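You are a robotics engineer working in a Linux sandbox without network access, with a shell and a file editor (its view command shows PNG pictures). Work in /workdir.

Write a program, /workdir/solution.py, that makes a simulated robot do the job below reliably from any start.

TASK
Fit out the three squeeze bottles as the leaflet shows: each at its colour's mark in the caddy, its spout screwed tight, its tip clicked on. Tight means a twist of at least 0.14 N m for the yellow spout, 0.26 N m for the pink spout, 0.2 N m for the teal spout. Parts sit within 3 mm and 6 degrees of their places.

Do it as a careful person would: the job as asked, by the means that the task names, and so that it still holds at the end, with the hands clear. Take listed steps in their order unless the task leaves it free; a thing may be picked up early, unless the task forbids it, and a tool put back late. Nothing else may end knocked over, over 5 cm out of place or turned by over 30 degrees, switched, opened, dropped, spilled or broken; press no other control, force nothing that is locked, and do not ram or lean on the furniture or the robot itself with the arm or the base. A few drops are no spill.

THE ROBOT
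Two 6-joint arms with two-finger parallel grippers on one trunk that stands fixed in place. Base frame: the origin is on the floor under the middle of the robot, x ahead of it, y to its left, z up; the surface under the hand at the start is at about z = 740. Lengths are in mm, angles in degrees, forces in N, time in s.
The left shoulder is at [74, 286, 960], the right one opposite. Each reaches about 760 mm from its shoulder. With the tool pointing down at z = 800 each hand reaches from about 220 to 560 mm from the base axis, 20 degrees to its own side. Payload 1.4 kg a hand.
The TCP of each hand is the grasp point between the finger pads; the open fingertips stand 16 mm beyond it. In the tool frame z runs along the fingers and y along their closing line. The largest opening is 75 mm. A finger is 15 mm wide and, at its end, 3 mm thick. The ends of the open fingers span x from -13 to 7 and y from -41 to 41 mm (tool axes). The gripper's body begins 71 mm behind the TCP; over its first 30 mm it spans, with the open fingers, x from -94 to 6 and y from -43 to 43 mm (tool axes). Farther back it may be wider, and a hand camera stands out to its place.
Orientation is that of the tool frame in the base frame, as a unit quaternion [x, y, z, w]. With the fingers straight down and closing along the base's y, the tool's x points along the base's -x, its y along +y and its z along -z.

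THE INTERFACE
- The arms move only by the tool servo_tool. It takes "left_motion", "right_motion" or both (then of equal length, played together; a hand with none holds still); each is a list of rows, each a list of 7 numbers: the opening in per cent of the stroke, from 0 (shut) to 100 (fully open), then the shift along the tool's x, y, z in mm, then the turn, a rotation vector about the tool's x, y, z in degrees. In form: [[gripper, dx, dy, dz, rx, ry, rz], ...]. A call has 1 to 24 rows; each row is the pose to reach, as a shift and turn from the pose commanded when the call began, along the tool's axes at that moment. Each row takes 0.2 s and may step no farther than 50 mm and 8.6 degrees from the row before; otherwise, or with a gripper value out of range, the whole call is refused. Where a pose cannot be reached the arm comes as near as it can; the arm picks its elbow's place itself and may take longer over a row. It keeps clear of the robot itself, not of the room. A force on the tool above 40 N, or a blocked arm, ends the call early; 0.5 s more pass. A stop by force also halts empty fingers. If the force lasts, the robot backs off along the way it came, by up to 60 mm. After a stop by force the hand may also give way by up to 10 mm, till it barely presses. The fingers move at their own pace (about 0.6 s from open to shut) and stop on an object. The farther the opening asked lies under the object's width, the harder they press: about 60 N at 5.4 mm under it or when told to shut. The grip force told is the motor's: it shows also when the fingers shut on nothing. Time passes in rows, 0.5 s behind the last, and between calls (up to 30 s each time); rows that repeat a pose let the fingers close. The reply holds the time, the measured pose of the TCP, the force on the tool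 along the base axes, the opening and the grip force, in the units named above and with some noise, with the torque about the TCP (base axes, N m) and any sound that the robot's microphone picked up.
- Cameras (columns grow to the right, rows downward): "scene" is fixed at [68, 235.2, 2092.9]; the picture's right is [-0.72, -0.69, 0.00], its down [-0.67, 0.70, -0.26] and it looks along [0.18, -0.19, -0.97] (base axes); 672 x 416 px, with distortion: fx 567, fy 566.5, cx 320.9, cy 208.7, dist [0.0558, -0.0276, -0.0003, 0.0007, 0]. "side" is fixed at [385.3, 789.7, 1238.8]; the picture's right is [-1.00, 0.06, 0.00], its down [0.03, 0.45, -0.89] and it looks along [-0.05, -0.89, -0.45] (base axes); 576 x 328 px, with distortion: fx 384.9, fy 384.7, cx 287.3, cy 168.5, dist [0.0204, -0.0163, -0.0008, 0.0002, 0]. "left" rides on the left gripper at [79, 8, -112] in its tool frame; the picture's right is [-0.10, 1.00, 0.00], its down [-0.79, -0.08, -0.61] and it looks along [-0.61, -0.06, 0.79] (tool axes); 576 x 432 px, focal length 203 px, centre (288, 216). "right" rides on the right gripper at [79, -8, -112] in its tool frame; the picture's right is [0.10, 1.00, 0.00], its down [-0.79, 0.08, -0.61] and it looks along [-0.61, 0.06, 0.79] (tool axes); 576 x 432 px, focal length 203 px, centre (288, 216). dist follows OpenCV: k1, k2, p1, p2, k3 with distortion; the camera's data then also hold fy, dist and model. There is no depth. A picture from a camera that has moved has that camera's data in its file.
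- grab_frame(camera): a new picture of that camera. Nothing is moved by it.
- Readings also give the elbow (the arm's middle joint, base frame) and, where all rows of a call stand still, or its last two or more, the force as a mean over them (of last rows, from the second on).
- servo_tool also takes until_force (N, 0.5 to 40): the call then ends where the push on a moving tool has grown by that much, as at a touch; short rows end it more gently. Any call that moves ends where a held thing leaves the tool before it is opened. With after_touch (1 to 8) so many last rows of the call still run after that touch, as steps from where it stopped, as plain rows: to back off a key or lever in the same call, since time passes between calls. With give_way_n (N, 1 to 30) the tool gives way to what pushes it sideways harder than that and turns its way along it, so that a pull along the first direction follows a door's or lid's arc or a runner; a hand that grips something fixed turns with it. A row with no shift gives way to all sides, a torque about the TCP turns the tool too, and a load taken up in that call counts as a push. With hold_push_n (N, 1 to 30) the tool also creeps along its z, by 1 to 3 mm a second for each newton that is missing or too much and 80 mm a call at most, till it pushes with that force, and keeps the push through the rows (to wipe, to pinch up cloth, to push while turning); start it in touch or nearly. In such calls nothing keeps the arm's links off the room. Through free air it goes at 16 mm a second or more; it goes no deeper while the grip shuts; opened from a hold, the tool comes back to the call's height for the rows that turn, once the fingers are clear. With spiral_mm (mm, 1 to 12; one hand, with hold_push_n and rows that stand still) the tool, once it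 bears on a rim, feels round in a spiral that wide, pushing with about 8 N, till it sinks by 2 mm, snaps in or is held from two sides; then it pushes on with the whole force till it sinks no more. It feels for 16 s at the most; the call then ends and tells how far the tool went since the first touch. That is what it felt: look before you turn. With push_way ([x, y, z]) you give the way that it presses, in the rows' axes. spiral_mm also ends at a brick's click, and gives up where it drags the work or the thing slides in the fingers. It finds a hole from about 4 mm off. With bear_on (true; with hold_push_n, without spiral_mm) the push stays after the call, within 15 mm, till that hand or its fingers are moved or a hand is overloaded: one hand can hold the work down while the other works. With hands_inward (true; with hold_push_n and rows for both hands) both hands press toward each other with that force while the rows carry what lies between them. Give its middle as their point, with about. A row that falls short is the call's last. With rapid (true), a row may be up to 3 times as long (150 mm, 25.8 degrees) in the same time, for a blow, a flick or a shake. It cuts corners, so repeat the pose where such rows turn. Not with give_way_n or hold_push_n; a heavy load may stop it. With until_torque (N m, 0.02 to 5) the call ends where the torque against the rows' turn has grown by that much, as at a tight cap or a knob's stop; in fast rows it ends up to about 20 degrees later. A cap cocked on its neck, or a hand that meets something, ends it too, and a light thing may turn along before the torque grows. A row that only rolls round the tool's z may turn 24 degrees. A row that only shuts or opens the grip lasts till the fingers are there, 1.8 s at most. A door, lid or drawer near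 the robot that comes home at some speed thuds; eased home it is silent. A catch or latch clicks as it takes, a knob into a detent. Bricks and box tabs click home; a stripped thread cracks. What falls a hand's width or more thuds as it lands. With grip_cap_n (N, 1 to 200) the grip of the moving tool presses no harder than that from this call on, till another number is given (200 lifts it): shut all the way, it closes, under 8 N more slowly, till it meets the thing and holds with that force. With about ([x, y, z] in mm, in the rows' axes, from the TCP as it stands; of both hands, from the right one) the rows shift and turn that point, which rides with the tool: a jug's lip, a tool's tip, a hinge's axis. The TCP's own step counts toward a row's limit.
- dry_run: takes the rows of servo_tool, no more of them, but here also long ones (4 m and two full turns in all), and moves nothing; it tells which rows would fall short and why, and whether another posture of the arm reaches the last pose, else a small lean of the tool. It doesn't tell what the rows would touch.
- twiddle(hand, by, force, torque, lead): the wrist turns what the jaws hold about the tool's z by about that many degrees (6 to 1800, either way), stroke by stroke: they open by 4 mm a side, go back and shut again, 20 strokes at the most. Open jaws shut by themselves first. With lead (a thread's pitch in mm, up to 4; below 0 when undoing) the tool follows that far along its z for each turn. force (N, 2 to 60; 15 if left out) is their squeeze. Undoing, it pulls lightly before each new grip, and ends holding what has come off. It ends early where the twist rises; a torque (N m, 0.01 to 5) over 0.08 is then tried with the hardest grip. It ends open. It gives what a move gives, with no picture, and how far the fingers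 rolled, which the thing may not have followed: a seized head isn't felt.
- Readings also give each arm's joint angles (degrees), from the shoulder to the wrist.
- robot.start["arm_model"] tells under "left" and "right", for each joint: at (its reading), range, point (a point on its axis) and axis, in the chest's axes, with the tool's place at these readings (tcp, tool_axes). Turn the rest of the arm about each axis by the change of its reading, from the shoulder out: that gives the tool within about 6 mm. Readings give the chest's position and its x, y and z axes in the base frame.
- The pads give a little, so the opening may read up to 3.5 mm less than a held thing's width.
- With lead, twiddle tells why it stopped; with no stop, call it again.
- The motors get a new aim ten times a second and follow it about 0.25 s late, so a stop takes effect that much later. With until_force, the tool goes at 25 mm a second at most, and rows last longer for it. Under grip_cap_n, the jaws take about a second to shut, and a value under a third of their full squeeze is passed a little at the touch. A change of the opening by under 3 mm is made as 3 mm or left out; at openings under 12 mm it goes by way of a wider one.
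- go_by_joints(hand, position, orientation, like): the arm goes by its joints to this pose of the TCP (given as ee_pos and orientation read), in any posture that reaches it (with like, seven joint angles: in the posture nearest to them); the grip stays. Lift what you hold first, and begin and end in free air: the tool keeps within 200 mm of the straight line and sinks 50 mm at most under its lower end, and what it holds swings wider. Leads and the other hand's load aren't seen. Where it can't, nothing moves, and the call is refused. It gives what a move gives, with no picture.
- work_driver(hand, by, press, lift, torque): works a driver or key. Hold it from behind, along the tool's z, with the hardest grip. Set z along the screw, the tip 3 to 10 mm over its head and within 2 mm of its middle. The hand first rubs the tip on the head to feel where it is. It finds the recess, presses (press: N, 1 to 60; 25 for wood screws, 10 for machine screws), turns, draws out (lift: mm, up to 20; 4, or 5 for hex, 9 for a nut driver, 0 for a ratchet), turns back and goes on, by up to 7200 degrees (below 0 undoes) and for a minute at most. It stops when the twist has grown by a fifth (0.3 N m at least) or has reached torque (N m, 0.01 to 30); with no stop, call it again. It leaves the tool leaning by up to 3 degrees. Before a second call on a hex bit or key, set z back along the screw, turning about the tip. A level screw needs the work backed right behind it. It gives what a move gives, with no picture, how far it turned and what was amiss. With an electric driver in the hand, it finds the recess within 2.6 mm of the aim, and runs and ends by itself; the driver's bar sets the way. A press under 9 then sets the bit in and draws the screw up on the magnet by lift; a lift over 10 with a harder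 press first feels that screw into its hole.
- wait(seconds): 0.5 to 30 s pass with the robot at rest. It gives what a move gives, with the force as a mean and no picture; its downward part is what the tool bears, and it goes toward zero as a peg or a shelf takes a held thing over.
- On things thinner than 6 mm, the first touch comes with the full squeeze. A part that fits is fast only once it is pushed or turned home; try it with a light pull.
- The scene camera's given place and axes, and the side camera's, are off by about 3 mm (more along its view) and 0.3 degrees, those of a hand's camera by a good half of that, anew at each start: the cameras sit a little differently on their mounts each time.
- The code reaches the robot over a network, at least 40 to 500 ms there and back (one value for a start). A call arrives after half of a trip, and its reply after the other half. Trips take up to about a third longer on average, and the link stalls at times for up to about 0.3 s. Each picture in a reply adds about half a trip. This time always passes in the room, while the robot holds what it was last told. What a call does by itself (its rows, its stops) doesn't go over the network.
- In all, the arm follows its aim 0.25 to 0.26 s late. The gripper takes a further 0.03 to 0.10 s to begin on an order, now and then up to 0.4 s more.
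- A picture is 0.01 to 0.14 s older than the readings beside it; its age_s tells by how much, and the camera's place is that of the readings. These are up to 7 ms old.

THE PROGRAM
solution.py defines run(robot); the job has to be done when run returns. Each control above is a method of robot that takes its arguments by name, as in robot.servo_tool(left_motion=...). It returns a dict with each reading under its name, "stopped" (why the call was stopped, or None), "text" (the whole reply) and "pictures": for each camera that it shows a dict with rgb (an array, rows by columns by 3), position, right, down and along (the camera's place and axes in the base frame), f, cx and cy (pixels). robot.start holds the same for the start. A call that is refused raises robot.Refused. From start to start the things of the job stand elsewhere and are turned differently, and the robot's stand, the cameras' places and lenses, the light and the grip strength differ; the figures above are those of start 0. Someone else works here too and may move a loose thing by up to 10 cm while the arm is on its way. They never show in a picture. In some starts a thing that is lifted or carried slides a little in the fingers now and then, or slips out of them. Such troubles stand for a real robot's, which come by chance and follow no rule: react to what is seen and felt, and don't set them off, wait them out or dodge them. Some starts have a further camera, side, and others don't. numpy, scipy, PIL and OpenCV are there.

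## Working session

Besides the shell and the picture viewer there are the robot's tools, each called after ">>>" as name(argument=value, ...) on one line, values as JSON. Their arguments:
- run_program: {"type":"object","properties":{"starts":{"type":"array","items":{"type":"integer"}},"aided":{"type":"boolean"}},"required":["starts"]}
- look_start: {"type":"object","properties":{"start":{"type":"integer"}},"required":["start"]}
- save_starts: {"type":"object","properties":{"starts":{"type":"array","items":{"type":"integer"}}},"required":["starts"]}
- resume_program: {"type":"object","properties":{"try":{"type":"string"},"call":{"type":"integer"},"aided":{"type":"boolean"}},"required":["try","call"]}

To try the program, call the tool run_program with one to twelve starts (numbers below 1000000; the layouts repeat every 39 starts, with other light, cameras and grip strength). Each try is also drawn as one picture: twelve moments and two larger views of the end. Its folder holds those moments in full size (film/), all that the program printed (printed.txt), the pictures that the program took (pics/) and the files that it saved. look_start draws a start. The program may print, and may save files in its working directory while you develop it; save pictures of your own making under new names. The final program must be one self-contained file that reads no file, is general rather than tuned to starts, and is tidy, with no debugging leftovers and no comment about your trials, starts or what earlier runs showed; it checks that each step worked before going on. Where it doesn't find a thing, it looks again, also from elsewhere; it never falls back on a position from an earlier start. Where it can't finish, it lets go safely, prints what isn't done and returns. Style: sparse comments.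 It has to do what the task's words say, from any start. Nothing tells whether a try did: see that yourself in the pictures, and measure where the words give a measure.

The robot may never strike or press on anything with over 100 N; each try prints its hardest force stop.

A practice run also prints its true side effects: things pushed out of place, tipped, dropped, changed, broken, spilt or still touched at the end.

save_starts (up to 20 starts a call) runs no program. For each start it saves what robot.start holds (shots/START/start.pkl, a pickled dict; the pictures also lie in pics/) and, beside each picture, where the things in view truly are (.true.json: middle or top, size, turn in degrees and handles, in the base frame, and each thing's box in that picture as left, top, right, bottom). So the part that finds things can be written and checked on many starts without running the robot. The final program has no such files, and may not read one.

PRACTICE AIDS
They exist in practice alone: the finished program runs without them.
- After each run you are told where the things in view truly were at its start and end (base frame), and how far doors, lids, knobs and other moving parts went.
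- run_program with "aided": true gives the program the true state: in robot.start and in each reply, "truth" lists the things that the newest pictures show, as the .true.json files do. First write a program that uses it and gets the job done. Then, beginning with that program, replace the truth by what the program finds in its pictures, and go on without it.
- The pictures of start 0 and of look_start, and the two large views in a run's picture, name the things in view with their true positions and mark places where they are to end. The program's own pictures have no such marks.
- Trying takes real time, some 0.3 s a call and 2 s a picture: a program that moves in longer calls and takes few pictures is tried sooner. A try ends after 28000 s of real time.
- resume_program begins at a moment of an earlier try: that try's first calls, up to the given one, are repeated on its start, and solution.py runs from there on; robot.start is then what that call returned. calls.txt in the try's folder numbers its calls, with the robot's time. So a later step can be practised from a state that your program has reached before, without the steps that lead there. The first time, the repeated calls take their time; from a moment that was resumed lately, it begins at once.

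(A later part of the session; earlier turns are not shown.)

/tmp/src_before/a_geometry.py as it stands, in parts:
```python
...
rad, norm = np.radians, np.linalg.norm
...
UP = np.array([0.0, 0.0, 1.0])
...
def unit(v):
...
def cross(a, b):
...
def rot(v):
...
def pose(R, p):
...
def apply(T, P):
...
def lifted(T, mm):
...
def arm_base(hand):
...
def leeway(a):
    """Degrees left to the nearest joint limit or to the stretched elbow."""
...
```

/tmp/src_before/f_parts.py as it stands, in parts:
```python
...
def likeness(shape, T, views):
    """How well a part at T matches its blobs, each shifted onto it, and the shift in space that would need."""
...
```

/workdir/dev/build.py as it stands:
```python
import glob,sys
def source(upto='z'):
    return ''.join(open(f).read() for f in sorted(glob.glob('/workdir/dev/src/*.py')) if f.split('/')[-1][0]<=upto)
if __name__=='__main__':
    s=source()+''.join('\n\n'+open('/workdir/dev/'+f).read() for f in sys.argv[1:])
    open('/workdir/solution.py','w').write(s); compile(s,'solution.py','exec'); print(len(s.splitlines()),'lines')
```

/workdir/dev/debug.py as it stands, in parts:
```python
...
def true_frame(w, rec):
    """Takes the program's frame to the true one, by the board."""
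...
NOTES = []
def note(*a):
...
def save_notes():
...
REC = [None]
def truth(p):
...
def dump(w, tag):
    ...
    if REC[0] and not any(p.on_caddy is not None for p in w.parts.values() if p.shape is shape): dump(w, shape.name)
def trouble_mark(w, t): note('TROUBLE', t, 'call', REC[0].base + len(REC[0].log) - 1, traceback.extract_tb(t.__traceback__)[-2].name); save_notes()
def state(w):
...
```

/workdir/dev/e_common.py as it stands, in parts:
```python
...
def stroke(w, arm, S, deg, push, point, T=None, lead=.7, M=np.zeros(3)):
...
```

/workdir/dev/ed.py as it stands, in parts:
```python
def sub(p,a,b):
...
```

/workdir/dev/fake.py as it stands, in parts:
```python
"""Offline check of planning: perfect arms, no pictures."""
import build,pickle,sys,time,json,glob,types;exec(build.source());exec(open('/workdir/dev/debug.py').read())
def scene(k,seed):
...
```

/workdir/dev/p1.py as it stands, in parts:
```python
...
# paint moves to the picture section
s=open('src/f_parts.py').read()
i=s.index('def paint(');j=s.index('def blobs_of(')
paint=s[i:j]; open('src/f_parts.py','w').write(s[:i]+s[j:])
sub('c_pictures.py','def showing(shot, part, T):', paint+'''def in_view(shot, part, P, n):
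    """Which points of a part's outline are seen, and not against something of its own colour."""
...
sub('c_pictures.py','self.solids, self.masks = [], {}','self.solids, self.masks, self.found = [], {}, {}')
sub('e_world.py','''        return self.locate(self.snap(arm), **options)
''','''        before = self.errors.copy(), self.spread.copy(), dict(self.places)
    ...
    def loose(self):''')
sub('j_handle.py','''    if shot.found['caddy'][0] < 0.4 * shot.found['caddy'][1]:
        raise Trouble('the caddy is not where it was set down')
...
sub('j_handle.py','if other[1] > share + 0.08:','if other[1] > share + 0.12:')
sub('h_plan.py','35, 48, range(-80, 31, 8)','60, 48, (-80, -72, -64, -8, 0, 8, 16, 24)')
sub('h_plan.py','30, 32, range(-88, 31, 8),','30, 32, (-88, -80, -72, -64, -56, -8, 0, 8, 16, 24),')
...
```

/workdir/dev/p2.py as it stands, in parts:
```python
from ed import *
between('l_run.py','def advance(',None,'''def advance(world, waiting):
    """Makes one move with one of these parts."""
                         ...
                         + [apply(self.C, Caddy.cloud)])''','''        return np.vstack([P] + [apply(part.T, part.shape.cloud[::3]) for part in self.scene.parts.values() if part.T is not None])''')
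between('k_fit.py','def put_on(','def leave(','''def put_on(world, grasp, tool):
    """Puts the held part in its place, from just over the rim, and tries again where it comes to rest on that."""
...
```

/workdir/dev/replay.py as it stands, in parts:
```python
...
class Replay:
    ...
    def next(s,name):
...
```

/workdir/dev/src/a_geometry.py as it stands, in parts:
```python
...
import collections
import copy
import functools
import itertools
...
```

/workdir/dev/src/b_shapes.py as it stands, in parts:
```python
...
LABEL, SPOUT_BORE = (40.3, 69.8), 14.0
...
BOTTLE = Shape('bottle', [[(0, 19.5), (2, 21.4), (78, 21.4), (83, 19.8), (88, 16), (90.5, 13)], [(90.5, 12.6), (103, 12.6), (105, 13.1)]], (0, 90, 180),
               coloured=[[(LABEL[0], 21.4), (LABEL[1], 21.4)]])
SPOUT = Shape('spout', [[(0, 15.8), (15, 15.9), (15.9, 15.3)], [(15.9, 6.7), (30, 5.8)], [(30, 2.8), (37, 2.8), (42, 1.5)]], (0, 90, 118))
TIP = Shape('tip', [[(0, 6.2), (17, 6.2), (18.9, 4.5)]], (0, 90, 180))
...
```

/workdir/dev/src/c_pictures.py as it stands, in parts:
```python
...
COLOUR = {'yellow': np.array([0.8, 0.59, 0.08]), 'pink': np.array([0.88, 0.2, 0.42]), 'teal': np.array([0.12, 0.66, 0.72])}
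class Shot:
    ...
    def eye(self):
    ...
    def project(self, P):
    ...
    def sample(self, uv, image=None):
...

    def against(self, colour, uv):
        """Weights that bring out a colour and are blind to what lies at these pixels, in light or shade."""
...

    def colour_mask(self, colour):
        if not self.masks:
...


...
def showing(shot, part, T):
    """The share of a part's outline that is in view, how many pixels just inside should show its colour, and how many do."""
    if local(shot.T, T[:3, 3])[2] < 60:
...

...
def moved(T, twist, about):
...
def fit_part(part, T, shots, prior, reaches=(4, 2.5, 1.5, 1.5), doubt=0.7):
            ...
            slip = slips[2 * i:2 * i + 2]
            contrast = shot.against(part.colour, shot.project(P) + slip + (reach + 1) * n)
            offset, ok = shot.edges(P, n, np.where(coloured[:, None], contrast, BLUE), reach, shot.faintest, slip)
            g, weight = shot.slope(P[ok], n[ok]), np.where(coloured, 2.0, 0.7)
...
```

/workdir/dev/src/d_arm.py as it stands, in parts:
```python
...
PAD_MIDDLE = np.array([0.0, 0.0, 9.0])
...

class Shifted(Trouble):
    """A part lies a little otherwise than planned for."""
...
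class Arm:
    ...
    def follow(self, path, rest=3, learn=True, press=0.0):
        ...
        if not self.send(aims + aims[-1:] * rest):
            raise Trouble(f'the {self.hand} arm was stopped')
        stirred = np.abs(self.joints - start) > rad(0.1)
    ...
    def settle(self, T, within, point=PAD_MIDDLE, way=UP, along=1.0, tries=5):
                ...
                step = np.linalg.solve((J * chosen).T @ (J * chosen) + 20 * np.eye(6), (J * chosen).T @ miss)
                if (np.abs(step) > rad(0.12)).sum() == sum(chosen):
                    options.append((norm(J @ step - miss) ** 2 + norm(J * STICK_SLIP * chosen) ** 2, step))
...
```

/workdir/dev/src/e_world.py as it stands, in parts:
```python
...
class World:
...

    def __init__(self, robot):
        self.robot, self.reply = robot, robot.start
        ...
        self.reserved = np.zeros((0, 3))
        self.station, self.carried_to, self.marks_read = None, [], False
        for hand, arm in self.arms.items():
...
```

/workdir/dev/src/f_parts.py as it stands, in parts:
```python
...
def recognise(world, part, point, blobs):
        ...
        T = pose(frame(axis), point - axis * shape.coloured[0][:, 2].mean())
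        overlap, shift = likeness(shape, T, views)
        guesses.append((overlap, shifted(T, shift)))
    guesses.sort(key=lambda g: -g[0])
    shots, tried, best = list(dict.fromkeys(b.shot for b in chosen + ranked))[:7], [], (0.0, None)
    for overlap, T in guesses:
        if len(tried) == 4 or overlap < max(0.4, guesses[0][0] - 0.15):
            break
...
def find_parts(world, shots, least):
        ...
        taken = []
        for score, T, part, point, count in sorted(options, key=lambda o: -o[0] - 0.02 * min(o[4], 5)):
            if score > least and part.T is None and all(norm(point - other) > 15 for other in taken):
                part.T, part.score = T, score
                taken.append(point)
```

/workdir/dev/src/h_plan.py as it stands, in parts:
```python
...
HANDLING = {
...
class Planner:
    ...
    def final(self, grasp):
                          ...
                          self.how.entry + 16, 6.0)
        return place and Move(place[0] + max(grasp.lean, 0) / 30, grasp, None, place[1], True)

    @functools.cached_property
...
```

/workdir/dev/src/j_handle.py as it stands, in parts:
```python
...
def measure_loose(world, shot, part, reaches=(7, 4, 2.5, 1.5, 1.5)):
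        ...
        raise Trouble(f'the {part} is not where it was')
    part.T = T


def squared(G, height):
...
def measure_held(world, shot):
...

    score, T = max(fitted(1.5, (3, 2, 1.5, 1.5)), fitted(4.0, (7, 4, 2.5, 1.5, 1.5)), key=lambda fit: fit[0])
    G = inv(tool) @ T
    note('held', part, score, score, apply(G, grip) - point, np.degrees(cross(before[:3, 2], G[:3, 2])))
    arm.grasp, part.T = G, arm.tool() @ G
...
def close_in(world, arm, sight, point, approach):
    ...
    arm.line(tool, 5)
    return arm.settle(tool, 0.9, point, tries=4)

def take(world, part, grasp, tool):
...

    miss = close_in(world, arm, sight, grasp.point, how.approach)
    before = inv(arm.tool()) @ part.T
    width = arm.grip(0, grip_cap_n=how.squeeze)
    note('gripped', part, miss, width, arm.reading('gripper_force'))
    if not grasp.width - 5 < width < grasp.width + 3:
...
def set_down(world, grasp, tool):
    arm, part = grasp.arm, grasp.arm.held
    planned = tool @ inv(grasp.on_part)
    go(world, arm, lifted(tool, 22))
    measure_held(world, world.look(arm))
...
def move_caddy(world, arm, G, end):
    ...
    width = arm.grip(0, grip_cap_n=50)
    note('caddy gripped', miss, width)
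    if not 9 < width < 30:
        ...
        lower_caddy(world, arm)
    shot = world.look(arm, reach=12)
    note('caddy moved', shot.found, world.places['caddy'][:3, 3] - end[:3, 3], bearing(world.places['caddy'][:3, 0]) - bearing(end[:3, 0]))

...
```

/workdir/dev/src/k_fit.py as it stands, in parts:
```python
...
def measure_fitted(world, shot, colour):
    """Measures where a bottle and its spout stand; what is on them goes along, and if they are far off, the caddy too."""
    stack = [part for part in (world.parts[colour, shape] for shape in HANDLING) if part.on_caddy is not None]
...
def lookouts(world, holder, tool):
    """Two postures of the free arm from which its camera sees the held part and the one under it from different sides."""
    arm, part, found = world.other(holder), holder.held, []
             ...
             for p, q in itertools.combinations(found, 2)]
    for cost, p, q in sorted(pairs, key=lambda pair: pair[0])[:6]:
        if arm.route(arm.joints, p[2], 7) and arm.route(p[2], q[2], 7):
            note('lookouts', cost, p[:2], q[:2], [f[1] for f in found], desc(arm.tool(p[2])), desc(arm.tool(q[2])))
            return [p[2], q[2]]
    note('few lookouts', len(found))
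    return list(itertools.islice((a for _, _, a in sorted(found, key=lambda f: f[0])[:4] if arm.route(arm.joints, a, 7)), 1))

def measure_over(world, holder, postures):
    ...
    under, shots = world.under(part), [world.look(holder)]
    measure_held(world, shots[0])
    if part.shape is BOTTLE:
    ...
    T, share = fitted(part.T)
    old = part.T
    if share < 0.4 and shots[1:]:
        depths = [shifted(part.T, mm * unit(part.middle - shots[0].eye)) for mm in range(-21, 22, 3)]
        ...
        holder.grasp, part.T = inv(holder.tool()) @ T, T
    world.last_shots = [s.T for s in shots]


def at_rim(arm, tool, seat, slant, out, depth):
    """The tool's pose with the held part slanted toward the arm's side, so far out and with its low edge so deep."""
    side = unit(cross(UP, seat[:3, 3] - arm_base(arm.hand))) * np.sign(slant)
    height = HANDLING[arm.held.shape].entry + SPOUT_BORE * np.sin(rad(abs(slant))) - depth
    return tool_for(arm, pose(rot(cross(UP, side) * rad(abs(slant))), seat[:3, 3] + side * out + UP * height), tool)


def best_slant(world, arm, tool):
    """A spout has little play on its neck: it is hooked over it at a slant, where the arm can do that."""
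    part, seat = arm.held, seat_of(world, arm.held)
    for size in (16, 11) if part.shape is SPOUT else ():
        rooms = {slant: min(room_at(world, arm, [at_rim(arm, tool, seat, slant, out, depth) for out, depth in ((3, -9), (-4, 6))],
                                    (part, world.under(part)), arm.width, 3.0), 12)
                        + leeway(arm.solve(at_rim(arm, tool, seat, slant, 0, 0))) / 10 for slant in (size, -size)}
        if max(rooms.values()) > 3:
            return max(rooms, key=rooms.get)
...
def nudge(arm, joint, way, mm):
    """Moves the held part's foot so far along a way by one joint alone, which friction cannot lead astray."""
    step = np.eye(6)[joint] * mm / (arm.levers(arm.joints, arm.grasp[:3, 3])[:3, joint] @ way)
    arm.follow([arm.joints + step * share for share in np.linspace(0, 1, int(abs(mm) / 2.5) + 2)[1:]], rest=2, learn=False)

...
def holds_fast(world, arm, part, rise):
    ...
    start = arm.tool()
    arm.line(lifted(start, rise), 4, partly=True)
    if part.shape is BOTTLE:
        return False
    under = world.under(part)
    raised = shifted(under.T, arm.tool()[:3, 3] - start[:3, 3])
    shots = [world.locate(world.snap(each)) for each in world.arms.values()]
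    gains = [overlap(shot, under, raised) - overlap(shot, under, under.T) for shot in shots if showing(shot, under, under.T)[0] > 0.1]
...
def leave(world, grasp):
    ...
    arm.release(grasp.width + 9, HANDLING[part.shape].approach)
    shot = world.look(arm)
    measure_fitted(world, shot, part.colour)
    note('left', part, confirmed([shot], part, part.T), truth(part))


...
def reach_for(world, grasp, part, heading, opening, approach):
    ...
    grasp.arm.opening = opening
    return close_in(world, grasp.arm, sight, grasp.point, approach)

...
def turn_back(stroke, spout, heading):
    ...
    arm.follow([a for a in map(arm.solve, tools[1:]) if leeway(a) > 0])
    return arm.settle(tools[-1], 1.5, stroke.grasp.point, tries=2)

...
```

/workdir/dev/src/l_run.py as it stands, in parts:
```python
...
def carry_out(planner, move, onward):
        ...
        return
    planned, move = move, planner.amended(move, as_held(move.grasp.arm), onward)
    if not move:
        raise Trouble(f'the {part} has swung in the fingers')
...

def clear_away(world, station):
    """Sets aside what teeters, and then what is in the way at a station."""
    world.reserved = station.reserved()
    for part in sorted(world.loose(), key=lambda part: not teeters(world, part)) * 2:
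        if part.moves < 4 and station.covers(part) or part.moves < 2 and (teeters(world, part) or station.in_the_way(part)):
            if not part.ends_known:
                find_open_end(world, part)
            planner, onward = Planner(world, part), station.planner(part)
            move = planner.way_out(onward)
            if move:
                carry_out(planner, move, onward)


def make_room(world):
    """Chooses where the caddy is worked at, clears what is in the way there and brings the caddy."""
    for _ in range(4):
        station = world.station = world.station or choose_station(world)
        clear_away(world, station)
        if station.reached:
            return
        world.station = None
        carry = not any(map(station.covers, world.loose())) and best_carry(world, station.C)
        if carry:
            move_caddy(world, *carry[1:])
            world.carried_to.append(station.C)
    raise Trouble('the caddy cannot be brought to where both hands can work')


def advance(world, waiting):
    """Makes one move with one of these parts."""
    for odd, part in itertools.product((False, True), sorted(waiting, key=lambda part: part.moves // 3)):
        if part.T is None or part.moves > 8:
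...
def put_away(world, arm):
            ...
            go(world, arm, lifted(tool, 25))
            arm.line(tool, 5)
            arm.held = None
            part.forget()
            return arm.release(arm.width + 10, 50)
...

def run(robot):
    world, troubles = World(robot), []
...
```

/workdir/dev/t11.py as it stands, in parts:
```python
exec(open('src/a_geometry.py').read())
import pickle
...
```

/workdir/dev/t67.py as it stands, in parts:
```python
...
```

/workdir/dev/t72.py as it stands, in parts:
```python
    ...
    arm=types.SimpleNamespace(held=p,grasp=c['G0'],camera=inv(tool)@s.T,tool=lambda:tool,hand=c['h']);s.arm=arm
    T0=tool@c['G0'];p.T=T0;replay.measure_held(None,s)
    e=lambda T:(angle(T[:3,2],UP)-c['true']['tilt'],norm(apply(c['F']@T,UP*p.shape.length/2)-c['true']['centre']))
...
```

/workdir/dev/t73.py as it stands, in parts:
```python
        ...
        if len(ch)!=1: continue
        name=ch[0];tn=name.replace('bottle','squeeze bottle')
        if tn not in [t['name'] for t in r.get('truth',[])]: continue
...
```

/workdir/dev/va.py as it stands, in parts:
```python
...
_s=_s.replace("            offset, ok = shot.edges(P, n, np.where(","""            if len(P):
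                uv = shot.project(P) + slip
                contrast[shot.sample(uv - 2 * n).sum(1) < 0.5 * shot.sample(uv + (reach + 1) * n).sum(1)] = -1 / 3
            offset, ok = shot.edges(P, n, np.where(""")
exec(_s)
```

```bash
cd /workdir/dev && cp -r src src_old7 && cat > p3.py <<'EOF'
from ed import *
between('c_pictures.py','    def against(self','    def colour_mask','''    def against(self, colour, inner, outer):
        """Weights that bring out a colour at the inner pixels and are blind to what lies at the outer ones, in light or shade.

        What is much darker than its background shows its edge better by brightness."""
        if not len(outer):
            return np.zeros((0, 3))
        behind = self.sample(outer)
        dark = self.sample(inner).sum(1) < 0.5 * behind.sum(1)
        behind = (behind + 10) / norm(behind + 10, axis=1, keepdims=True)
        weights = COLOUR[colour] - behind * (behind @ COLOUR[colour])[:, None]
        size = norm(weights, axis=1, keepdims=True).clip(0.1)
        return np.where(dark[:, None], -1 / 3, weights * np.minimum(0.7 / size ** 2, 2.45 / size))

''')
sub('c_pictures.py',"            contrast = shot.against(part.colour, shot.project(P) + slip + (reach + 1) * n)\n",
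"            uv = shot.project(P) + slip\n            contrast = shot.against(part.colour, uv - 2 * n, uv + (reach + 1) * n)\n")
sub('h_plan.py',"        return place and Move(place[0] + max(grasp.lean, 0) / 30, grasp, None, place[1], True)\n",
"""        if not place:
            return None
        stretch = max(-np.degrees(grasp.arm.solve(place[1])[2]) - 30, 0)
        return Move(place[0] + max(grasp.lean, 0) / 30 + (stretch / 15) ** 2, grasp, None, place[1], True)
""")
between('k_fit.py','def at_rim','def best_slant','''def at_rim(arm, tool, seat, slant, out, depth):
    """The tool's pose with the held part slanted toward the arm's side, so far out and with its low edge so deep.

    At the end of the arm's reach the part also leans along the arm, by as little as will do."""
    across = unit(cross(UP, seat[:3, 3] - arm_base(arm.hand)))
    height = HANDLING[arm.held.shape].entry + SPOUT_BORE * np.sin(rad(abs(slant))) - depth
    foot = seat[:3, 3] + across * np.sign(slant) * out + UP * height
    tools = [tool_for(arm, pose(rot(across * rad(lean)) @ rot(cross(UP, across) * rad(slant)), foot), tool)
             for lean in (0, 3, -3, 6, -6, 9, -9)]
    return next((T for T in tools if leeway(arm.solve(lifted(T, 8))) > 3), tools[0])


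''')
sub('d_arm.py',"if (np.abs(step) > rad(0.12)).sum() == sum(chosen):","if (np.abs(step) > rad(0.12)).sum() == sum(chosen) and leeway(a + step) >= min(leeway(a), -4):")
sub('k_fit.py',"""    step = np.eye(6)[joint] * mm / (arm.levers(arm.joints, arm.grasp[:3, 3])[:3, joint] @ way)
""","""    step = np.eye(6)[joint] * mm / (arm.levers(arm.joints, arm.grasp[:3, 3] if arm.held else PAD_MIDDLE)[:3, joint] @ way)
""")
sub('k_fit.py',"""    arm.line(lifted(start, rise), 4, partly=True)
    if part.shape is BOTTLE:
""","""    arm.line(lifted(start, rise), 4, partly=True)
    short = start[2, 3] + rise - arm.tool()[2, 3]
    if short > 5:
        nudge(arm, 1, UP, short)
    if part.shape is BOTTLE:
""")
sub('d_arm.py','class Shifted(Trouble):','''class Stopped(Trouble):
    """An arm has met something or lost what it held."""


class Shifted(Trouble):''')
sub('d_arm.py',"raise Trouble(f'the {self.hand} arm was stopped')","raise Stopped(f'the {self.hand} arm was stopped')")
sub('j_handle.py',"""    arm.line(tool, 5)
    miss = arm.settle(tool, 1.0, grasp.point, tries=3)
    note('down', part, miss, apply""","""    with contextlib.suppress(Stopped):
        arm.line(tool, 5)
        arm.settle(tool, 1.0, grasp.point, tries=3)
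    note('down', part, apply""")
sub('a_geometry.py','import copy\n','import contextlib\nimport copy\n')
between('l_run.py','def clear_away','def advance','''def clear_away(world, station):
    """Sets aside what teeters, and then what is in the way at a station; tells whether anything was moved."""
    world.reserved, moves = station.reserved(), sum(part.moves for part in world.parts.values())
    for part in sorted(world.loose(), key=lambda part: not teeters(world, part)) * 2:
        if part.moves < 4 and station.covers(part) or part.moves < 2 and (teeters(world, part) or station.in_the_way(part)):
            if not part.ends_known:
                find_open_end(world, part)
            planner, onward = Planner(world, part), station.planner(part)
            move = planner.way_out(onward)
            if move:
                carry_out(planner, move, onward)
    return sum(part.moves for part in world.parts.values()) > moves


def make_room(world):
    """Chooses where the caddy is worked at, clears what is in the way there and brings the caddy."""
    for _ in range(4):
        station = world.station = world.station or choose_station(world)
        while clear_away(world, station) and not station.reached:
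            survey(world)
        if station.reached:
            return
        world.station = None
        carry = not any(map(station.covers, world.loose())) and best_carry(world, station.C)
        if carry:
            move_caddy(world, *carry[1:])
            world.carried_to.append(station.C)
    raise Trouble('the caddy cannot be brought to where both hands can work')


''')
EOF
python p3.py && python t72.py | cut -c1-24,80- && python t67.py | head -4; grep -n "against(" src/*.py
```

```text
yellow spout top   18 be 1.3 2.2] [1.2 1.7 1.9 2. ]
yellow spout side  94 be 3.5 8.1] [2.4 3.8 5.5 7.9]
pink   spout top   24 be 1.5 1.7] [1.3 1.8 3.6 4.5]
pink   spout side  80 be 2.7 3. ] [1.8 2.7 5.4 7.5]
teal   spout top   22 be[ 0.7  1.   6.  13.3] [ 1.7  2.5  8.5 10.8]
teal   spout side  83 be 2.1 4.7 7.9] [ 2.1  3.9 10.9 13. ]
yellow tip   top   30 be 1.7 2.1] [1.8 2.8 5.8 6.7]
yellow tip   side 102 be1  2.   3.  11.9] [ 2.4  3.6  5.6 10. ]
pink   tip   side 119 be 2.7 3.3] [2.4 3.3 4.9 6.6]
teal   tip   side 140 be9  1.8  2.7 33.5] [ 2.5  4.   5.6 10.3]
right 24 [0.  0.  8.5] 1.64 [505 -37 870] l24 [ 31.  45. -23. -49.  -1.  -2.] lee 38.7 None
right 24 [ 0.   0.  11.5] 1.89 [504 -38 874] l24 [ 31.  44. -23. -49.  -1.  -2.] lee 38.7 0.74
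right -8 [0.  0.  8.5] 2.25 [508 -37 871] l-7 [  24.   55.  -41.  -20.    9. -105.] lee 12.7 None
right 16 [0.  0.  8.5] 2.56 [506 -37 871] l16 [ 31.  56. -45. -31.  -0.  -2.] lee 17.3 None
src/c_pictures.py:101:    def against(self, colour, inner, outer):
src/c_pictures.py:253:            contrast = shot.against(part.colour, uv - 2 * n, uv + (reach + 1) * n)
```

```bash
cd /workdir/dev && cat > t75.py <<'EOF'
"""replays the first survey: t75.py srcdir runs..."""
import build,glob,sys,re
d=sys.argv[1]
build.source=lambda: ''.join(open(f).read() for f in sorted(glob.glob(f'/workdir/dev/{d}/*.py')))
from replay import *
import replay
for run_ in sys.argv[2:]:
    R=Replay(run_.split('/')[-1]);REC[0]=None;w=World(R);NOTES.clear()
    try: survey(w)
    except Done: pass
    G=true_frame(w,R);o=[]
    for p in w.parts.values():
        t=R.truth.get(str(p).replace('bottle','squeeze bottle'))
        o.append('--' if p.T is None else '%.0f/%.0f'%(norm(apply(G,p.middle)-t['centre']),min(abs(p.tilt-t['tilt']),abs(180-p.tilt-t['tilt']) if p.shape is TIP else 999))+('(%.2f)'%p.score if p.score<.55 else ''))
    print(run_.split('/')[-1],*o,flush=True)
EOF
(python t75.py src_old7 ../runs/032_start* > /tmp/a.txt 2>&1 & python t75.py src ../runs/032_start* > /tmp/b.txt 2>&1; wait); paste -d'\n' /tmp/a.txt /tmp/b.txt
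```

```text
032_start108 1/0 1/0 1/0 1/0 1/0 1/0 1/9 0/0 2/1
032_start108 1/0 1/0 1/0 1/0 1/0 1/0 1/9 1/0 2/1
032_start109 1/0 1/0 1/0 0/0 1/4 1/0 0/0 0/3 0/0
032_start109 1/0 1/0 1/0 1/0 1/4 1/0 0/0 2/6 1/0
032_start110 3/0 2/0 2/0 1/0 3/0 2/0 1/0 1/0 1/0
032_start110 3/0 2/0 3/0 1/0 3/0 2/0 1/0 1/0 1/0
032_start111 3/0 2/0 3/0 2/0 4/0 2/0 1/0 1/0 1/0
032_start111 3/0 2/0 3/0 2/0 4/0 2/0 1/0 1/0 1/0
032_start112 2/0 1/0 1/0 1/0 2/0 2/0 0/2 1/0 1/0
032_start112 2/0 1/0 2/0 2/0 2/0 1/0 1/2 1/0 1/0
032_start113 1/0 1/0 1/0(0.55) 0/0 1/0 2/0 0/0 0/0 1/0
032_start113 1/0 1/0 1/0 1/0 1/0 1/0(0.55) 1/0 0/0 1/0
032_start114 1/0(0.51) 1/0 1/0(0.51) 1/3 2/0 1/0 0/2 1/2 0/6
032_start114 1/0 1/0 1/0 2/3 2/0 1/0 0/2 1/2 0/0
032_start115 1/0 1/0 1/0 1/0 3/0 1/0 1/0 0/0 1/0
032_start115 1/0 1/0 1/0 1/0 3/0 1/0 1/0 0/0 0/0
032_start116 1/0 1/0 1/0 0/1 1/0 0/0 1/0 1/0 1/0
032_start116 1/0 1/0 1/0 0/1 1/0 0/1 1/0 1/0 1/0
032_start80 1/0 1/0 1/0 0/0 1/0 1/0 0/0 0/0 2/0
032_start80 1/0 1/0 1/0 1/0 1/0 1/0 0/0 1/0 1/0
032_start81 0/1 0/0 1/0 1/0 1/0 1/0 0/0 1/2 1/6
032_start81 0/1 1/0 1/0 1/0 1/0 1/0 0/0 1/2 1/6
032_start85 1/0 1/0 2/0 2/0 2/0 1/0 1/0 1/0 1/6
032_start85 1/0 1/0 1/0 2/0 2/0 2/0 1/0 1/0 1/6
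```

```bash
cd /workdir/dev && cat > p3.py <<'EOF'
from ed import *
sub('k_fit.py',"    old = part.T\n","    old = part.T  # dev\n")
sub('k_fit.py',"    world.last_shots = [s.T for s in shots]\n","    world.last_shots = [s.T for s in shots]  # dev\n")
sub('k_fit.py',"""    shot = world.look(arm)
    measure_fitted(world, shot, part.colour)
    note('left', part, confirmed([shot], part, part.T), truth(part))
""","""    measure_fitted(world, world.look(arm), part.colour)
    note('left', part, truth(part))
""")
sub('k_fit.py',"    return close_in(world, grasp.arm, sight, grasp.point, approach)","    close_in(world, grasp.arm, sight, grasp.point, approach)")
sub('k_fit.py',"    return arm.settle(tools[-1], 1.5, stroke.grasp.point, tries=2)","    arm.settle(tools[-1], 1.5, stroke.grasp.point, tries=2)")
sub('k_fit.py',"    for cost, p, q in sorted(pairs","    for _, p, q in sorted(pairs")
sub('k_fit.py',"note('lookouts', cost, p[:2]","note('lookouts', p[:2]")
sub('j_handle.py',"    return arm.settle(tool, 0.9, point, tries=4)","    arm.settle(tool, 0.9, point, tries=4)")
sub('j_handle.py',"    miss = close_in(","    close_in(")
sub('j_handle.py',"note('gripped', part, miss, width","note('gripped', part, width")
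sub('j_handle.py',"note('caddy gripped', miss, width)","note('caddy gripped', width)")
sub('j_handle.py',"""    shot = world.look(arm, reach=12)
    note('caddy moved', shot.found, world""","""    world.look(arm, reach=12)
    note('caddy moved', world""")
sub('j_handle.py',"""    score, T = max(fitted(1.5, (3, 2, 1.5, 1.5)), fitted(4.0, (7, 4, 2.5, 1.5, 1.5)), key=lambda fit: fit[0])
    G = inv(tool) @ T
    note('held', part, score, score, apply""","""    _, T = max(fitted(1.5, (3, 2, 1.5, 1.5)), fitted(4.0, (7, 4, 2.5, 1.5, 1.5)), key=lambda fit: fit[0])
    G = inv(tool) @ T
    note('held', part, _, apply""")
sub('j_handle.py',"    planned = tool @ inv(grasp.on_part)\n    go(","    planned = tool @ inv(grasp.on_part)\n    go(")
sub('l_run.py',"""    planned, move = move, planner.amended(move, as_held(move.grasp.arm), onward)
""","""    planned = move  # dev
    move = planner.amended(move, as_held(move.grasp.arm), onward)
""")
sub('f_parts.py',"""        overlap, shift = likeness(shape, T, views)
        guesses.append((overlap, shifted(T, shift)))""","""        match, shift = likeness(shape, T, views)
        guesses.append((match, shifted(T, shift)))""")
sub('f_parts.py',"""    for overlap, T in guesses:
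        if len(tried) == 4 or overlap <""","""    for match, T in guesses:
        if len(tried) == 4 or match <""")
sub('f_parts.py',"for score, T, part, point, count in","for score, T, part, point, _ in")
sub('f_parts.py',"                part.T, part.score = T, score\n","                part.T = T\n                part.score = score  # dev\n")
between('l_run.py','def run(robot)',None,'''def attempt(step, *arguments):
    """Carries out a step; gives what went wrong in it, or None."""
    try:
        step(*arguments)
    except Exception as trouble:
        print('Trouble:', trouble)
        trouble_mark(trouble)
        return repr(trouble)
    return None


def go_on(world):
    """Frees the hands, checks the whole scene and does what is left to do."""
    let_go(world)
    survey(world)
    world.finished = all(part.done for part in world.parts.values())
    if not world.finished:
        work(world)


def run(robot):
    world, troubles = World(robot), []
    while not world.finished and len(troubles) < ROUNDS and (len(troubles) < 5 or len(set(troubles[-5:])) > 1):
        troubles.append(attempt(go_on, world))
    for _ in range(3):
        if not attempt(let_go, world):
            break
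    for arm in world.arms.values():
        attempt(arm.park)
    undone = [str(part) for part in world.parts.values() if not part.done]
    print('Not done: ' + ', '.join(undone) if undone else 'All three bottles are fitted out.')
''')
sub('e_world.py',"self.station, self.carried_to, self.marks_read = None, [], False","self.station, self.carried_to, self.marks_read, self.finished = None, [], False, False")
sub('/workdir/dev/debug.py',"def trouble_mark(w, t): note('TROUBLE', t, 'call', REC[0].base + len(REC[0].log) - 1, traceback.extract_tb(t.__traceback__)[-2].name); save_notes()",
"def trouble_mark(t):\n    if not isinstance(t, Trouble): note('CRASH', traceback.format_exc()[-900:]); print(traceback.format_exc()[-500:])\n    note('TROUBLE', t, 'call', REC[0].base + len(REC[0].log) - 1, traceback.extract_tb(t.__traceback__)[-2].name); save_notes()")
EOF
python p3.py; cat > final.py <<'EOF'
"""writes the finished program"""
import ast,re,sys,build,builtins
DEV=r'(note|describe|stage_mark|trouble_mark)\('
lines=[l for l in build.source().split('\n') if not (re.match(r'\s*(if .*: )?'+DEV,l) or l.endswith('# dev'))]
s='\n'.join(lines).rstrip()+'\n';s=re.sub(r'\n{4,}','\n\n\n',s)
tree=ast.parse(s);open(sys.argv[1] if sys.argv[1:] else '/workdir/solution.py','w').write(s)
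names=lambda n,ctx:{x.id for x in ast.walk(n) if isinstance(x,ast.Name) and isinstance(x.ctx,ctx)}
defs={n.name for n in ast.walk(tree) if isinstance(n,(ast.FunctionDef,ast.ClassDef))}
args={a.arg for a in ast.walk(tree) if isinstance(a,ast.arg)}|{h.name for h in ast.walk(tree) if isinstance(h,ast.ExceptHandler)}
imports={(a.asname or a.name) for n in ast.walk(tree) if isinstance(n,(ast.Import,ast.ImportFrom)) for a in n.names}
loads=names(tree,ast.Load);attrs={n.attr for n in ast.walk(tree) if isinstance(n,ast.Attribute) and isinstance(n.ctx,ast.Load)}
print('undefined',loads-names(tree,ast.Store)-defs-args-imports-set(dir(builtins)))
print('unused',(defs|imports|{x for n in tree.body if isinstance(n,ast.Assign) for x in names(n,ast.Store)})-loads-attrs-{'run','__init__','__str__'})
print('unread attributes',{n.attr for n in ast.walk(tree) if isinstance(n,ast.Attribute) and isinstance(n.ctx,ast.Store)}-attrs)
for f in ast.walk(tree):
    if isinstance(f,ast.FunctionDef):
        u=(names(f,ast.Store)|{a.arg for a in f.args.args})-names(f,ast.Load)-{'_','self'}
        if u: print('unused in',f.name,u)
L=[len(l) for l in s.split('\n')];print(len(L),'lines; over 120/130/140:',*[sum(x>n for x in L) for n in (120,130,140)])
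EOF
python final.py /tmp/f.py; python -c "import black" ; python -c "import pyflakes"; python -c "import yapf"; python -c "import autopep8"
```

```text
undefined set()
unused set()
unread attributes set()
unused in measure_held {'world'}
2696 lines; over 120/130/140: 61 18 2Traceback (most recent call last):
  File "<string>", line 1, in <module>
    import black
ModuleNotFoundError: No module named 'black'
Traceback (most recent call last):
  File "<string>", line 1, in <module>
    import pyflakes
ModuleNotFoundError: No module named 'pyflakes'
Traceback (most recent call last):
  File "<string>", line 1, in <module>
    import yapf
ModuleNotFoundError: No module named 'yapf'
Traceback (most recent call last):
  File "<string>", line 1, in <module>
    import autopep8
ModuleNotFoundError: No module named 'autopep8'
```

```bash
cd /workdir/dev && sed -i 's/measure_held(world, /measure_held(/' src/*.py && sed -i 's/replay.measure_held(None,s)/replay.measure_held(s)/' t72.py && python final.py /tmp/f.py && awk 'length>126 {print FILENAME":"FNR": "$0}' /tmp/f.py | cut -c10-
```

```text
undefined set()
unused set()
unread attributes set()
2696 lines; over 120/130/140: 61 18 2
:249: BOTTLE = Shape('bottle', [[(0, 19.5), (2, 21.4), (78, 21.4), (83, 19.8), (88, 16), (90.5, 13)], [(90.5, 12.6), (103, 12.6), (105, 13.1)]], (0, 90, 180),
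:251: SPOUT = Shape('spout', [[(0, 15.8), (15, 15.9), (15.9, 15.3)], [(15.9, 6.7), (30, 5.8)], [(30, 2.8), (37, 2.8), (42, 1.5)]], (0, 90, 118))
:291: FINGER_CLOUD = np.vstack([box_points(*PAD, 6), finger_points([5, 0], 7), finger_points([-7, -15, -24, -33, -42, -51, -62], 14)])
:321:     return [side for piece in FINGER_PIECES for side in both_fingers(piece, opening)] + [box_points(*b, 20) for b in HAND_BOXES]
:464:         """Weights that bring out a colour at the inner pixels and are blind to what lies at the outer ones, in light or shade.
:482:             found = {'yellow': (tint > 0.065) & (warmth > 0.25), 'pink': tint < -0.28, 'teal': (tint > 0.075) & (warmth < -0.05)}
:859:             folded = [a + rad([0, -t, t / 2, t / 2, 0, 0]) for t in (12, 25, 45)] + [a - rad([0, t, 0, 0, 0, 0]) for t in (12, 25)]
:1542:             part.T, _ = fit_part(part, part.T, shots, world.resting(part, part.T, 3, world.rest_tilt(part, part.T)), (3, 2, 1.5))
:1543:         if part.T is not None and (confirmed(shots, part, part.T) < 0.35 or part.on_caddy is not None and not supported(world, part)):
:1584:     TIP: Handling([(12, 0, 8), (12, 0, 11), (12, 2.5, 12.5), (12, -2.5, 12.5)], [(3, 0, 12.5), (7, 0, 12.5), (16, 0, 12.5)], 30, 32,
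:1617:     The open fingers stand clear by so many millimetres a side (their tips may brush things by what that lacks), and the part can rise by so many."""
:1631:         if (world.gaps(arm, a, (part,), opening) + brush).min() > ROOM and room_at(world, arm, others, (part,), opening) > ROOM:
:1672:     things = [apply(other.T, other.shape.cloud[::3]) for other in world.parts.values() if other is not part and other.T is not None]
:1833:             room = room_at(world, arm, (T, backed(T, HOLD_APPROACH)), (bottle,), HOLD_OPENING - 2 * slack, 4.0 - slack) + slack
:1840:                 stroke = best_stroke(world, world.other(arm), world.parts[colour, SPOUT], arm.body(a, 2 * BOTTLE.radius), slack)
:1877:             P = np.vstack([apply(backed(T, mm), hand_points(pairing.grasp.arm.hand, HOLD_OPENING)) for mm in (0, HOLD_APPROACH)])
:1924:                 options.append((lean / 24 + 12 / room + turn / 2 + sum(10 / leeway(arm.solve(T)) for T in tools), arm, G, end))
:2003:         T, share = fit_part(part, start, [shot], lambda T: np.r_[resting(T), (apply(T, middle) - apply(start, middle)) @ sight / doubt],
:2014:     if not (share > 0.4 or share > 0.2 and confirmed([shot], part, T) > 0.35 or share + covered / 2 > (0.6 if on_end(T) else 0.42)):
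:2080:             shot = view(world, tip, tip.middle + way * TIP.length / 2, headings, (-10, 0, -20) if way[2] > 0.5 else (22, 10, 34))
:2160:     tool = corrected if room_at(world, arm, [corrected], (part, 'floor'), arm.width + 8, 1.0) > 2 else grounded(world, arm, tool)
:2198:         world.set_place('caddy', pose(rz(rad(bearing(T[:3, 0]))), [*T[:2, 3], foot + CADDY_HALF[2]]), np.array([6, 6, 0, 0, 0, rad(5)]))
:2211:     return fit_part(part, start, [shot], lambda T: np.r_[(T[:3, 3] - start[:3, 3]) / [2, 2, 0.1], T[:2, 2] / 0.004], (5, 3, 2, 1.5), 0.1)
:2237:                   for far, slope, skew, dip in itertools.product((160, 200, 250, 320), (8, 18, 30, 42), (0, 20, -20, 38, -38), (0, 18)))
:2245:                 seen = min(in_view(shot, each, *outline(shot, each.shape, each.T)[:2]).mean() for each in (part, world.under(part)))
:2270:         T, share = fit_part(under, under.T, [shot], lambda T: np.r_[(T[:3, 3] - under.T[:3, 3]) @ np.c_[np.eye(3) / 3, sight / 0.3],
:2305:         rooms = {slant: min(room_at(world, arm, [at_rim(arm, tool, seat, slant, out, depth) for out, depth in ((3, -9), (-4, 6))],
:2349:     gains = [overlap(shot, under, raised) - overlap(shot, under, under.T) for shot in shots if showing(shot, under, under.T)[0] > 0.1]
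:2411:     path = [arm.solve(S @ pose(rz(-rad(d)), [0, 0, 0]) @ inv(S) @ T) for d in np.linspace(0, degrees, int(abs(degrees) / step) + 2)]
:2437:     tools = [stroke.grasp.tool(plumb(spout), h) for h in np.linspace(heading, stroke.start, int((stroke.start - heading) / 8) + 2)]
:2444:     stroke = min(filter(None, (best_stroke(world, arm, spout) for arm in world.arms.values())), key=lambda s: s.cost, default=None)
```

```bash
cd /workdir/dev && cat > wrap.py <<'EOF'
"""wraps the long lines of the sources (once)"""
import ast,glob,io,re,tokenize
DEV=r'\s*(if .*: )?(note|describe|stage_mark|trouble_mark)\('
for f in sorted(glob.glob('src/*.py')):
    src=open(f).read();before=ast.dump(ast.parse(src));skip=set()
    while True:
        L=src.split('\n');todo=[i for i,l in enumerate(L) if len(l)>120 and l not in skip and not re.match(DEV,l)]
        if not todo: break
        i=todo[0];l=L[i];stack=[];c=[];T=list(tokenize.generate_tokens(io.StringIO(src).readline))
        for t,n in zip(T,T[1:]):
            if t.string in '([{' and t.type==tokenize.OP: stack.append(t.end[1])
            elif t.string in ')]}' and t.type==tokenize.OP: stack.pop()
            if stack and t.end[0]==i+1==n.start[0]:
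                kind=0 if n.string=='for' else 0.2 if n.string in('if','and','or','else') else 0.3 if t.string==',' else 0.6 if n.string in '+-' and n.start[1]>t.end[1] else None
                if kind is not None and t.end[1]<=120 and stack[-1]+len(l)-n.start[1]<=120: c.append((len(stack)+kind,-t.end[1],n.start[1],stack[-1]))
        if not c or min(c)[0]>=3: skip.add(l);print('MANUAL',f,l.strip());continue
        _,e,s,ind=min(c);L[i:i+1]=[l[:-e],' '*ind+l[s:]];src='\n'.join(L);print(L[i]+'\n'+L[i+1])
    assert ast.dump(ast.parse(src))==before
    import sys
    if sys.argv[1:]: open(f,'w').write(src)
EOF
python wrap.py | sed 's/^ \{8\}//' | grep -v "^ \{30,\}" | cut -c1-135 | grep -n "MANUAL" ; python wrap.py | grep -c .
```

```text
15:MANUAL src/c_pictures.py """Weights that bring out a colour at the inner pixels and are blind to what lies at the outer ones, in light 
18:MANUAL src/c_pictures.py """The share of a part's outline that is in view, how many pixels just inside should show its colour, and how 
45:MANUAL src/h_plan.py The open fingers stand clear by so many millimetres a side (their tips may brush things by what that lacks), and t
80:MANUAL src/k_fit.py """Measures where a bottle and its spout stand; what is on them goes along, and if they are far off, the caddy too.
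81:MANUAL src/k_fit.py """Two postures of the free arm from which its camera sees the held part and the one under it from different sides.
86:MANUAL src/k_fit.py return list(itertools.islice((a for _, _, a in sorted(found, key=lambda f: f[0])[:4] if arm.route(arm.joints, a, 7)
91:MANUAL src/k_fit.py rooms = {slant: min(room_at(world, arm, [at_rim(arm, tool, seat, slant, out, depth) for out, depth in ((3, -9), (-4
115
```

```bash
cd /workdir/dev && cat > p3.py <<'EOF'
from ed import *
sub('c_pictures.py','"""Weights that bring out a colour at the inner pixels and are blind to what lies at the outer ones, in light or shade.',
 '"""Weights that bring out a colour at the inner pixels and are blind to what lies at the outer ones.')
sub('c_pictures.py','''"""The share of a part's outline that is in view, how many pixels just inside should show its colour, and how many do."""''',
 '''"""The share of a part's outline that is in view, how many pixels inside should show its colour, and how many do."""''')
sub('h_plan.py','''The open fingers stand clear by so many millimetres a side (their tips may brush things by what that lacks), and the part can rise by so many."""''',
 '''The open fingers stand clear by so many millimetres a side (their tips may brush things by what that lacks),
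    and the part can rise by so many."""''')
sub('k_fit.py','"""Measures where a bottle and its spout stand; what is on them goes along, and if they are far off, the caddy too."""',
 '"""Measures where a bottle and its spout stand; if they are far off, the whole caddy has shifted."""')
sub('k_fit.py','"""Two postures of the free arm from which its camera sees the held part and the one under it from different sides."""',
 '"""Two postures in which the free hand\'s camera sees the held part and the one under it from different sides."""')
sub('k_fit.py',"    return list(itertools.islice((a for _, _, a in sorted(found, key=lambda f: f[0])[:4] if arm.route(arm.joints, a, 7)), 1))",
 "    return next(([a] for _, _, a in by_cost(found)[:4] if arm.route(arm.joints, a, 7)), [])")
between('k_fit.py',"    for size in (16, 11)","        if max(rooms",'''
    def room(slant):
        tools = [at_rim(arm, tool, seat, slant, out, depth) for out, depth in ((3, -9), (-4, 6))]
        return (min(room_at(world, arm, tools, (part, world.under(part)), arm.width, 3.0), 12)
                + leeway(arm.solve(at_rim(arm, tool, seat, slant, 0, 0))) / 10)

    for size in (16, 11) if part.shape is SPOUT else ():
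        rooms = {slant: room(slant) for slant in (size, -size)}
''')
EOF
python p3.py; python wrap.py w | sed 's/^    //' | cut -c1-125 | head -130; python final.py /tmp/f.py
```

```text
lower = np.arctan2(FOREARM[2], FOREARM[0]) - np.arctan2(z - UPPER_ARM * np.cos(upper),
                                                        r - UPPER_ARM * np.sin(upper))
BOTTLE = Shape('bottle', [[(0, 19.5), (2, 21.4), (78, 21.4), (83, 19.8), (88, 16), (90.5, 13)],
                      [(90.5, 12.6), (103, 12.6), (105, 13.1)]], (0, 90, 180),
SPOUT = Shape('spout', [[(0, 15.8), (15, 15.9), (15.9, 15.3)], [(15.9, 6.7), (30, 5.8)],
                    [(30, 2.8), (37, 2.8), (42, 1.5)]], (0, 90, 118))
FINGER_CLOUD = np.vstack([box_points(*PAD, 6), finger_points([5, 0], 7),
                      finger_points([-7, -15, -24, -33, -42, -51, -62], 14)])
return [side for piece in FINGER_PIECES for side in both_fingers(piece, opening)] + [box_points(*b, 20)
                                                                                     for b in HAND_BOXES]
COLOUR = {'yellow': np.array([0.8, 0.59, 0.08]), 'pink': np.array([0.88, 0.2, 0.42]),
      'teal': np.array([0.12, 0.66, 0.72])}
            cv2.fillConvexPoly(mask, cv2.convexHull(np.clip(self.project(P), -3000, 3000).round().astype(np.int32)),
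                               1)
            steps = np.minimum(along[near, None] + np.linspace(-span, span, 15),
                               norm(end - start, axis=1)[near, None])
        found = {'yellow': (tint > 0.065) & (warmth > 0.25), 'pink': tint < -0.28,
                 'teal': (tint > 0.075) & (warmth < -0.05)}
        shift = np.linalg.solve(J.T @ (J * w[:, None]) + np.eye(3) / 3,
                                J.T @ (w * offset[ok]) + (given - shot.eye) / 3)
        aim = RANDOM.uniform(ends.min(0) - rad([35, 50, 40, 40, 40, 30]),
                             ends.max(0) + rad([35, 0, 20, 40, 40, 30]))
        folded = [a + rad([0, -t, t / 2, t / 2, 0, 0]) for t in (12, 25, 45)] + [a - rad([0, t, 0, 0, 0, 0])
                                                                                 for t in (12, 25)]
    for a, b in sorted(itertools.product(near_start, near_goal),
                       key=lambda p: norm(p[0] - start) + norm(p[1] - goal)):
    score = np.where(allowed, cv2.filter2D(image.astype(np.float32), -1, kernel, borderType=cv2.BORDER_CONSTANT),
                     -np.inf)
    shot.cover([c + r * box_points((-0.8,) * 3, (0.8,) * 3, 2)
                for c, r in zip(*arm_balls(other.hand, other.joints))], 2)
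    score, self.places['leaflet'] = best_match(np.clip(blue - wood, 0, 0.6) * seen + 0.15 * ~seen, P,
                                               leaflet_template,
    if not (TABLE - 5 < point[2] < 930 and 170 < point[0] < 800
            and abs(point[1]) < 620) or a.miss(point) > slack / 2:
    others = [b for b in ranked if all(b.shot is not c.shot for c in chosen)
              and b.area(point) > FACE_AREA[shape][0] / 2]
    novelty = [min(angle(b.ray, c.ray) for c in chosen) * len(b.pixels) ** 0.5 * (1 if b.whole else 0.15)
               for b in others]
        part.T, _ = fit_part(part, part.T, shots, world.resting(part, part.T, 3, world.rest_tilt(part, part.T)),
                             (3, 2, 1.5))
    if part.T is not None and (confirmed(shots, part, part.T) < 0.35 or part.on_caddy is not None
                               and not supported(world, part)):
    missing = [str(part)
               for part in world.parts.values() if part.T is None] + ['caddy\'s marks'] * (not world.marks_read)
TIP: Handling([(12, 0, 8), (12, 0, 11), (12, 2.5, 12.5), (12, -2.5, 12.5)],
              [(3, 0, 12.5), (7, 0, 12.5), (16, 0, 12.5)], 30, 32,
        awkward = (abs(a[4]) + abs(a[5])) / 4 + (angle(-tool[:3, 2], UP) / 60) ** 2 + max(grasp.point[2] - 8,
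                                                                                          0) / 12
    if (world.gaps(arm, a, (part,), opening) + brush).min() > ROOM and room_at(world, arm, others, (part,),
                                                                               opening) > ROOM:
things = [apply(other.T, other.shape.cloud[::3])
          for other in world.parts.values() if other is not part and other.T is not None]
        room = room_at(world, arm, (T, backed(T, HOLD_APPROACH)), (bottle,), HOLD_OPENING - 2 * slack,
                       4.0 - slack) + slack
            stroke = best_stroke(world, world.other(arm), world.parts[colour, SPOUT],
                                 arm.body(a, 2 * BOTTLE.radius), slack)
        P = np.vstack([apply(backed(T, mm), hand_points(pairing.grasp.arm.hand, HOLD_OPENING))
                       for mm in (0, HOLD_APPROACH)])
    standing = [apply(part.T, part.shape.cloud[::3])
                for part in self.scenes[SPOUT].parts.values() if part.T is not None]
        room = min(room_at(world, arm, (T, backed(T, 35), lifted(T, CADDY_LIFT + 8)), ('caddy', *but),
                           CADDY_OPENING, 4.0)
            options.append((lean / 24 + 12 / room + turn / 2 + sum(10 / leeway(arm.solve(T)) for T in tools), arm,
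                            G, end))
        movable = all(any(Planner(world, part).picks(part.T, CLEARANCES[-1])) and part.moves < 4
                      for part in covered)
    T, share = fit_part(part, start, [shot],
                        lambda T: np.r_[resting(T), (apply(T, middle) - apply(start, middle)) @ sight / doubt],
if not (share > 0.4 or share > 0.2 and confirmed([shot], part, T) > 0.35
        or share + covered / 2 > (0.6 if on_end(T) else 0.42)):
        shot = view(world, tip, tip.middle + way * TIP.length / 2, headings, (-10, 0, -20) if way[2] > 0.5
                    else (22, 10, 34))
    return room_at(world, arm, [part.T @ shifted(on_part, shift * on_part[:3, 1])], (part,),
                   grasp.width + 2 * clear, 0.5)
    shot = view(world, part, part.middle, bearing(tool[:3, 2]) + np.array([0, 30, -30, 60, -60, 90, -90]),
                (0, 12, 22))
tool = corrected if room_at(world, arm, [corrected], (part, 'floor'), arm.width + 8,
                            1.0) > 2 else grounded(world, arm, tool)
    world.set_place('caddy', pose(rz(rad(bearing(T[:3, 0]))), [*T[:2, 3], foot + CADDY_HALF[2]]),
                    np.array([6, 6, 0, 0, 0, rad(5)]))
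return fit_part(part, start, [shot], lambda T: np.r_[(T[:3, 3] - start[:3, 3]) / [2, 2, 0.1], T[:2, 2] / 0.004],
                (5, 3, 2, 1.5), 0.1)
              for far, slope, skew,
              dip in itertools.product((160, 200, 250, 320), (8, 18, 30, 42), (0, 20, -20, 38, -38), (0, 18)))
            seen = min(in_view(shot, each, *outline(shot, each.shape, each.T)[:2]).mean()
                       for each in (part, world.under(part)))
    T, share = fit_part(under, under.T, [shot],
                        lambda T: np.r_[(T[:3, 3] - under.T[:3, 3]) @ np.c_[np.eye(3) / 3, sight / 0.3],
    return fit_part(part, start, shots,
                    lambda T: np.r_[(T[:3, 3] - start[:3, 3]) / 3, (T[:3, 2] - start[:3, 2]) / 0.06],
step = np.eye(6)[joint] * mm / (arm.levers(arm.joints, arm.grasp[:3, 3] if arm.held
                                           else PAD_MIDDLE)[:3, joint] @ way)
arm.follow([arm.joints + step * share for share in np.linspace(0, 1, int(abs(mm) / 2.5) + 2)[1:]], rest=2,
           learn=False)
gains = [overlap(shot, under, raised) - overlap(shot, under, under.T)
         for shot in shots if showing(shot, under, under.T)[0] > 0.1]
path = [arm.solve(S @ pose(rz(-rad(d)), [0, 0, 0]) @ inv(S) @ T)
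        for d in np.linspace(0, degrees, int(abs(degrees) / step) + 2)]
tools = [stroke.grasp.tool(plumb(spout), h)
         for h in np.linspace(heading, stroke.start, int((stroke.start - heading) / 8) + 2)]
stroke = min(filter(None, (best_stroke(world, arm, spout) for arm in world.arms.values())), key=lambda s: s.cost,
             default=None)
T, share = fit_part(spout, spout.T, [shot],
                    lambda T: np.r_[(T[:3, 3] - spout.T[:3, 3]) / [0.5, 0.5, 6], T[:2, 2] / 0.02],
    if part.moves < 4 and station.covers(part) or part.moves < 2 and (teeters(world, part)
                                                                      or station.in_the_way(part)):
for lean, spot, heading in itertools.product((0, 20, -20), free_spots(world, part, [arm.hand], 8),
                                             range(-90, 91, 30)):
undefined set()
unused set()
unread attributes set()
2755 lines; over 120/130/140: 0 0 0
```

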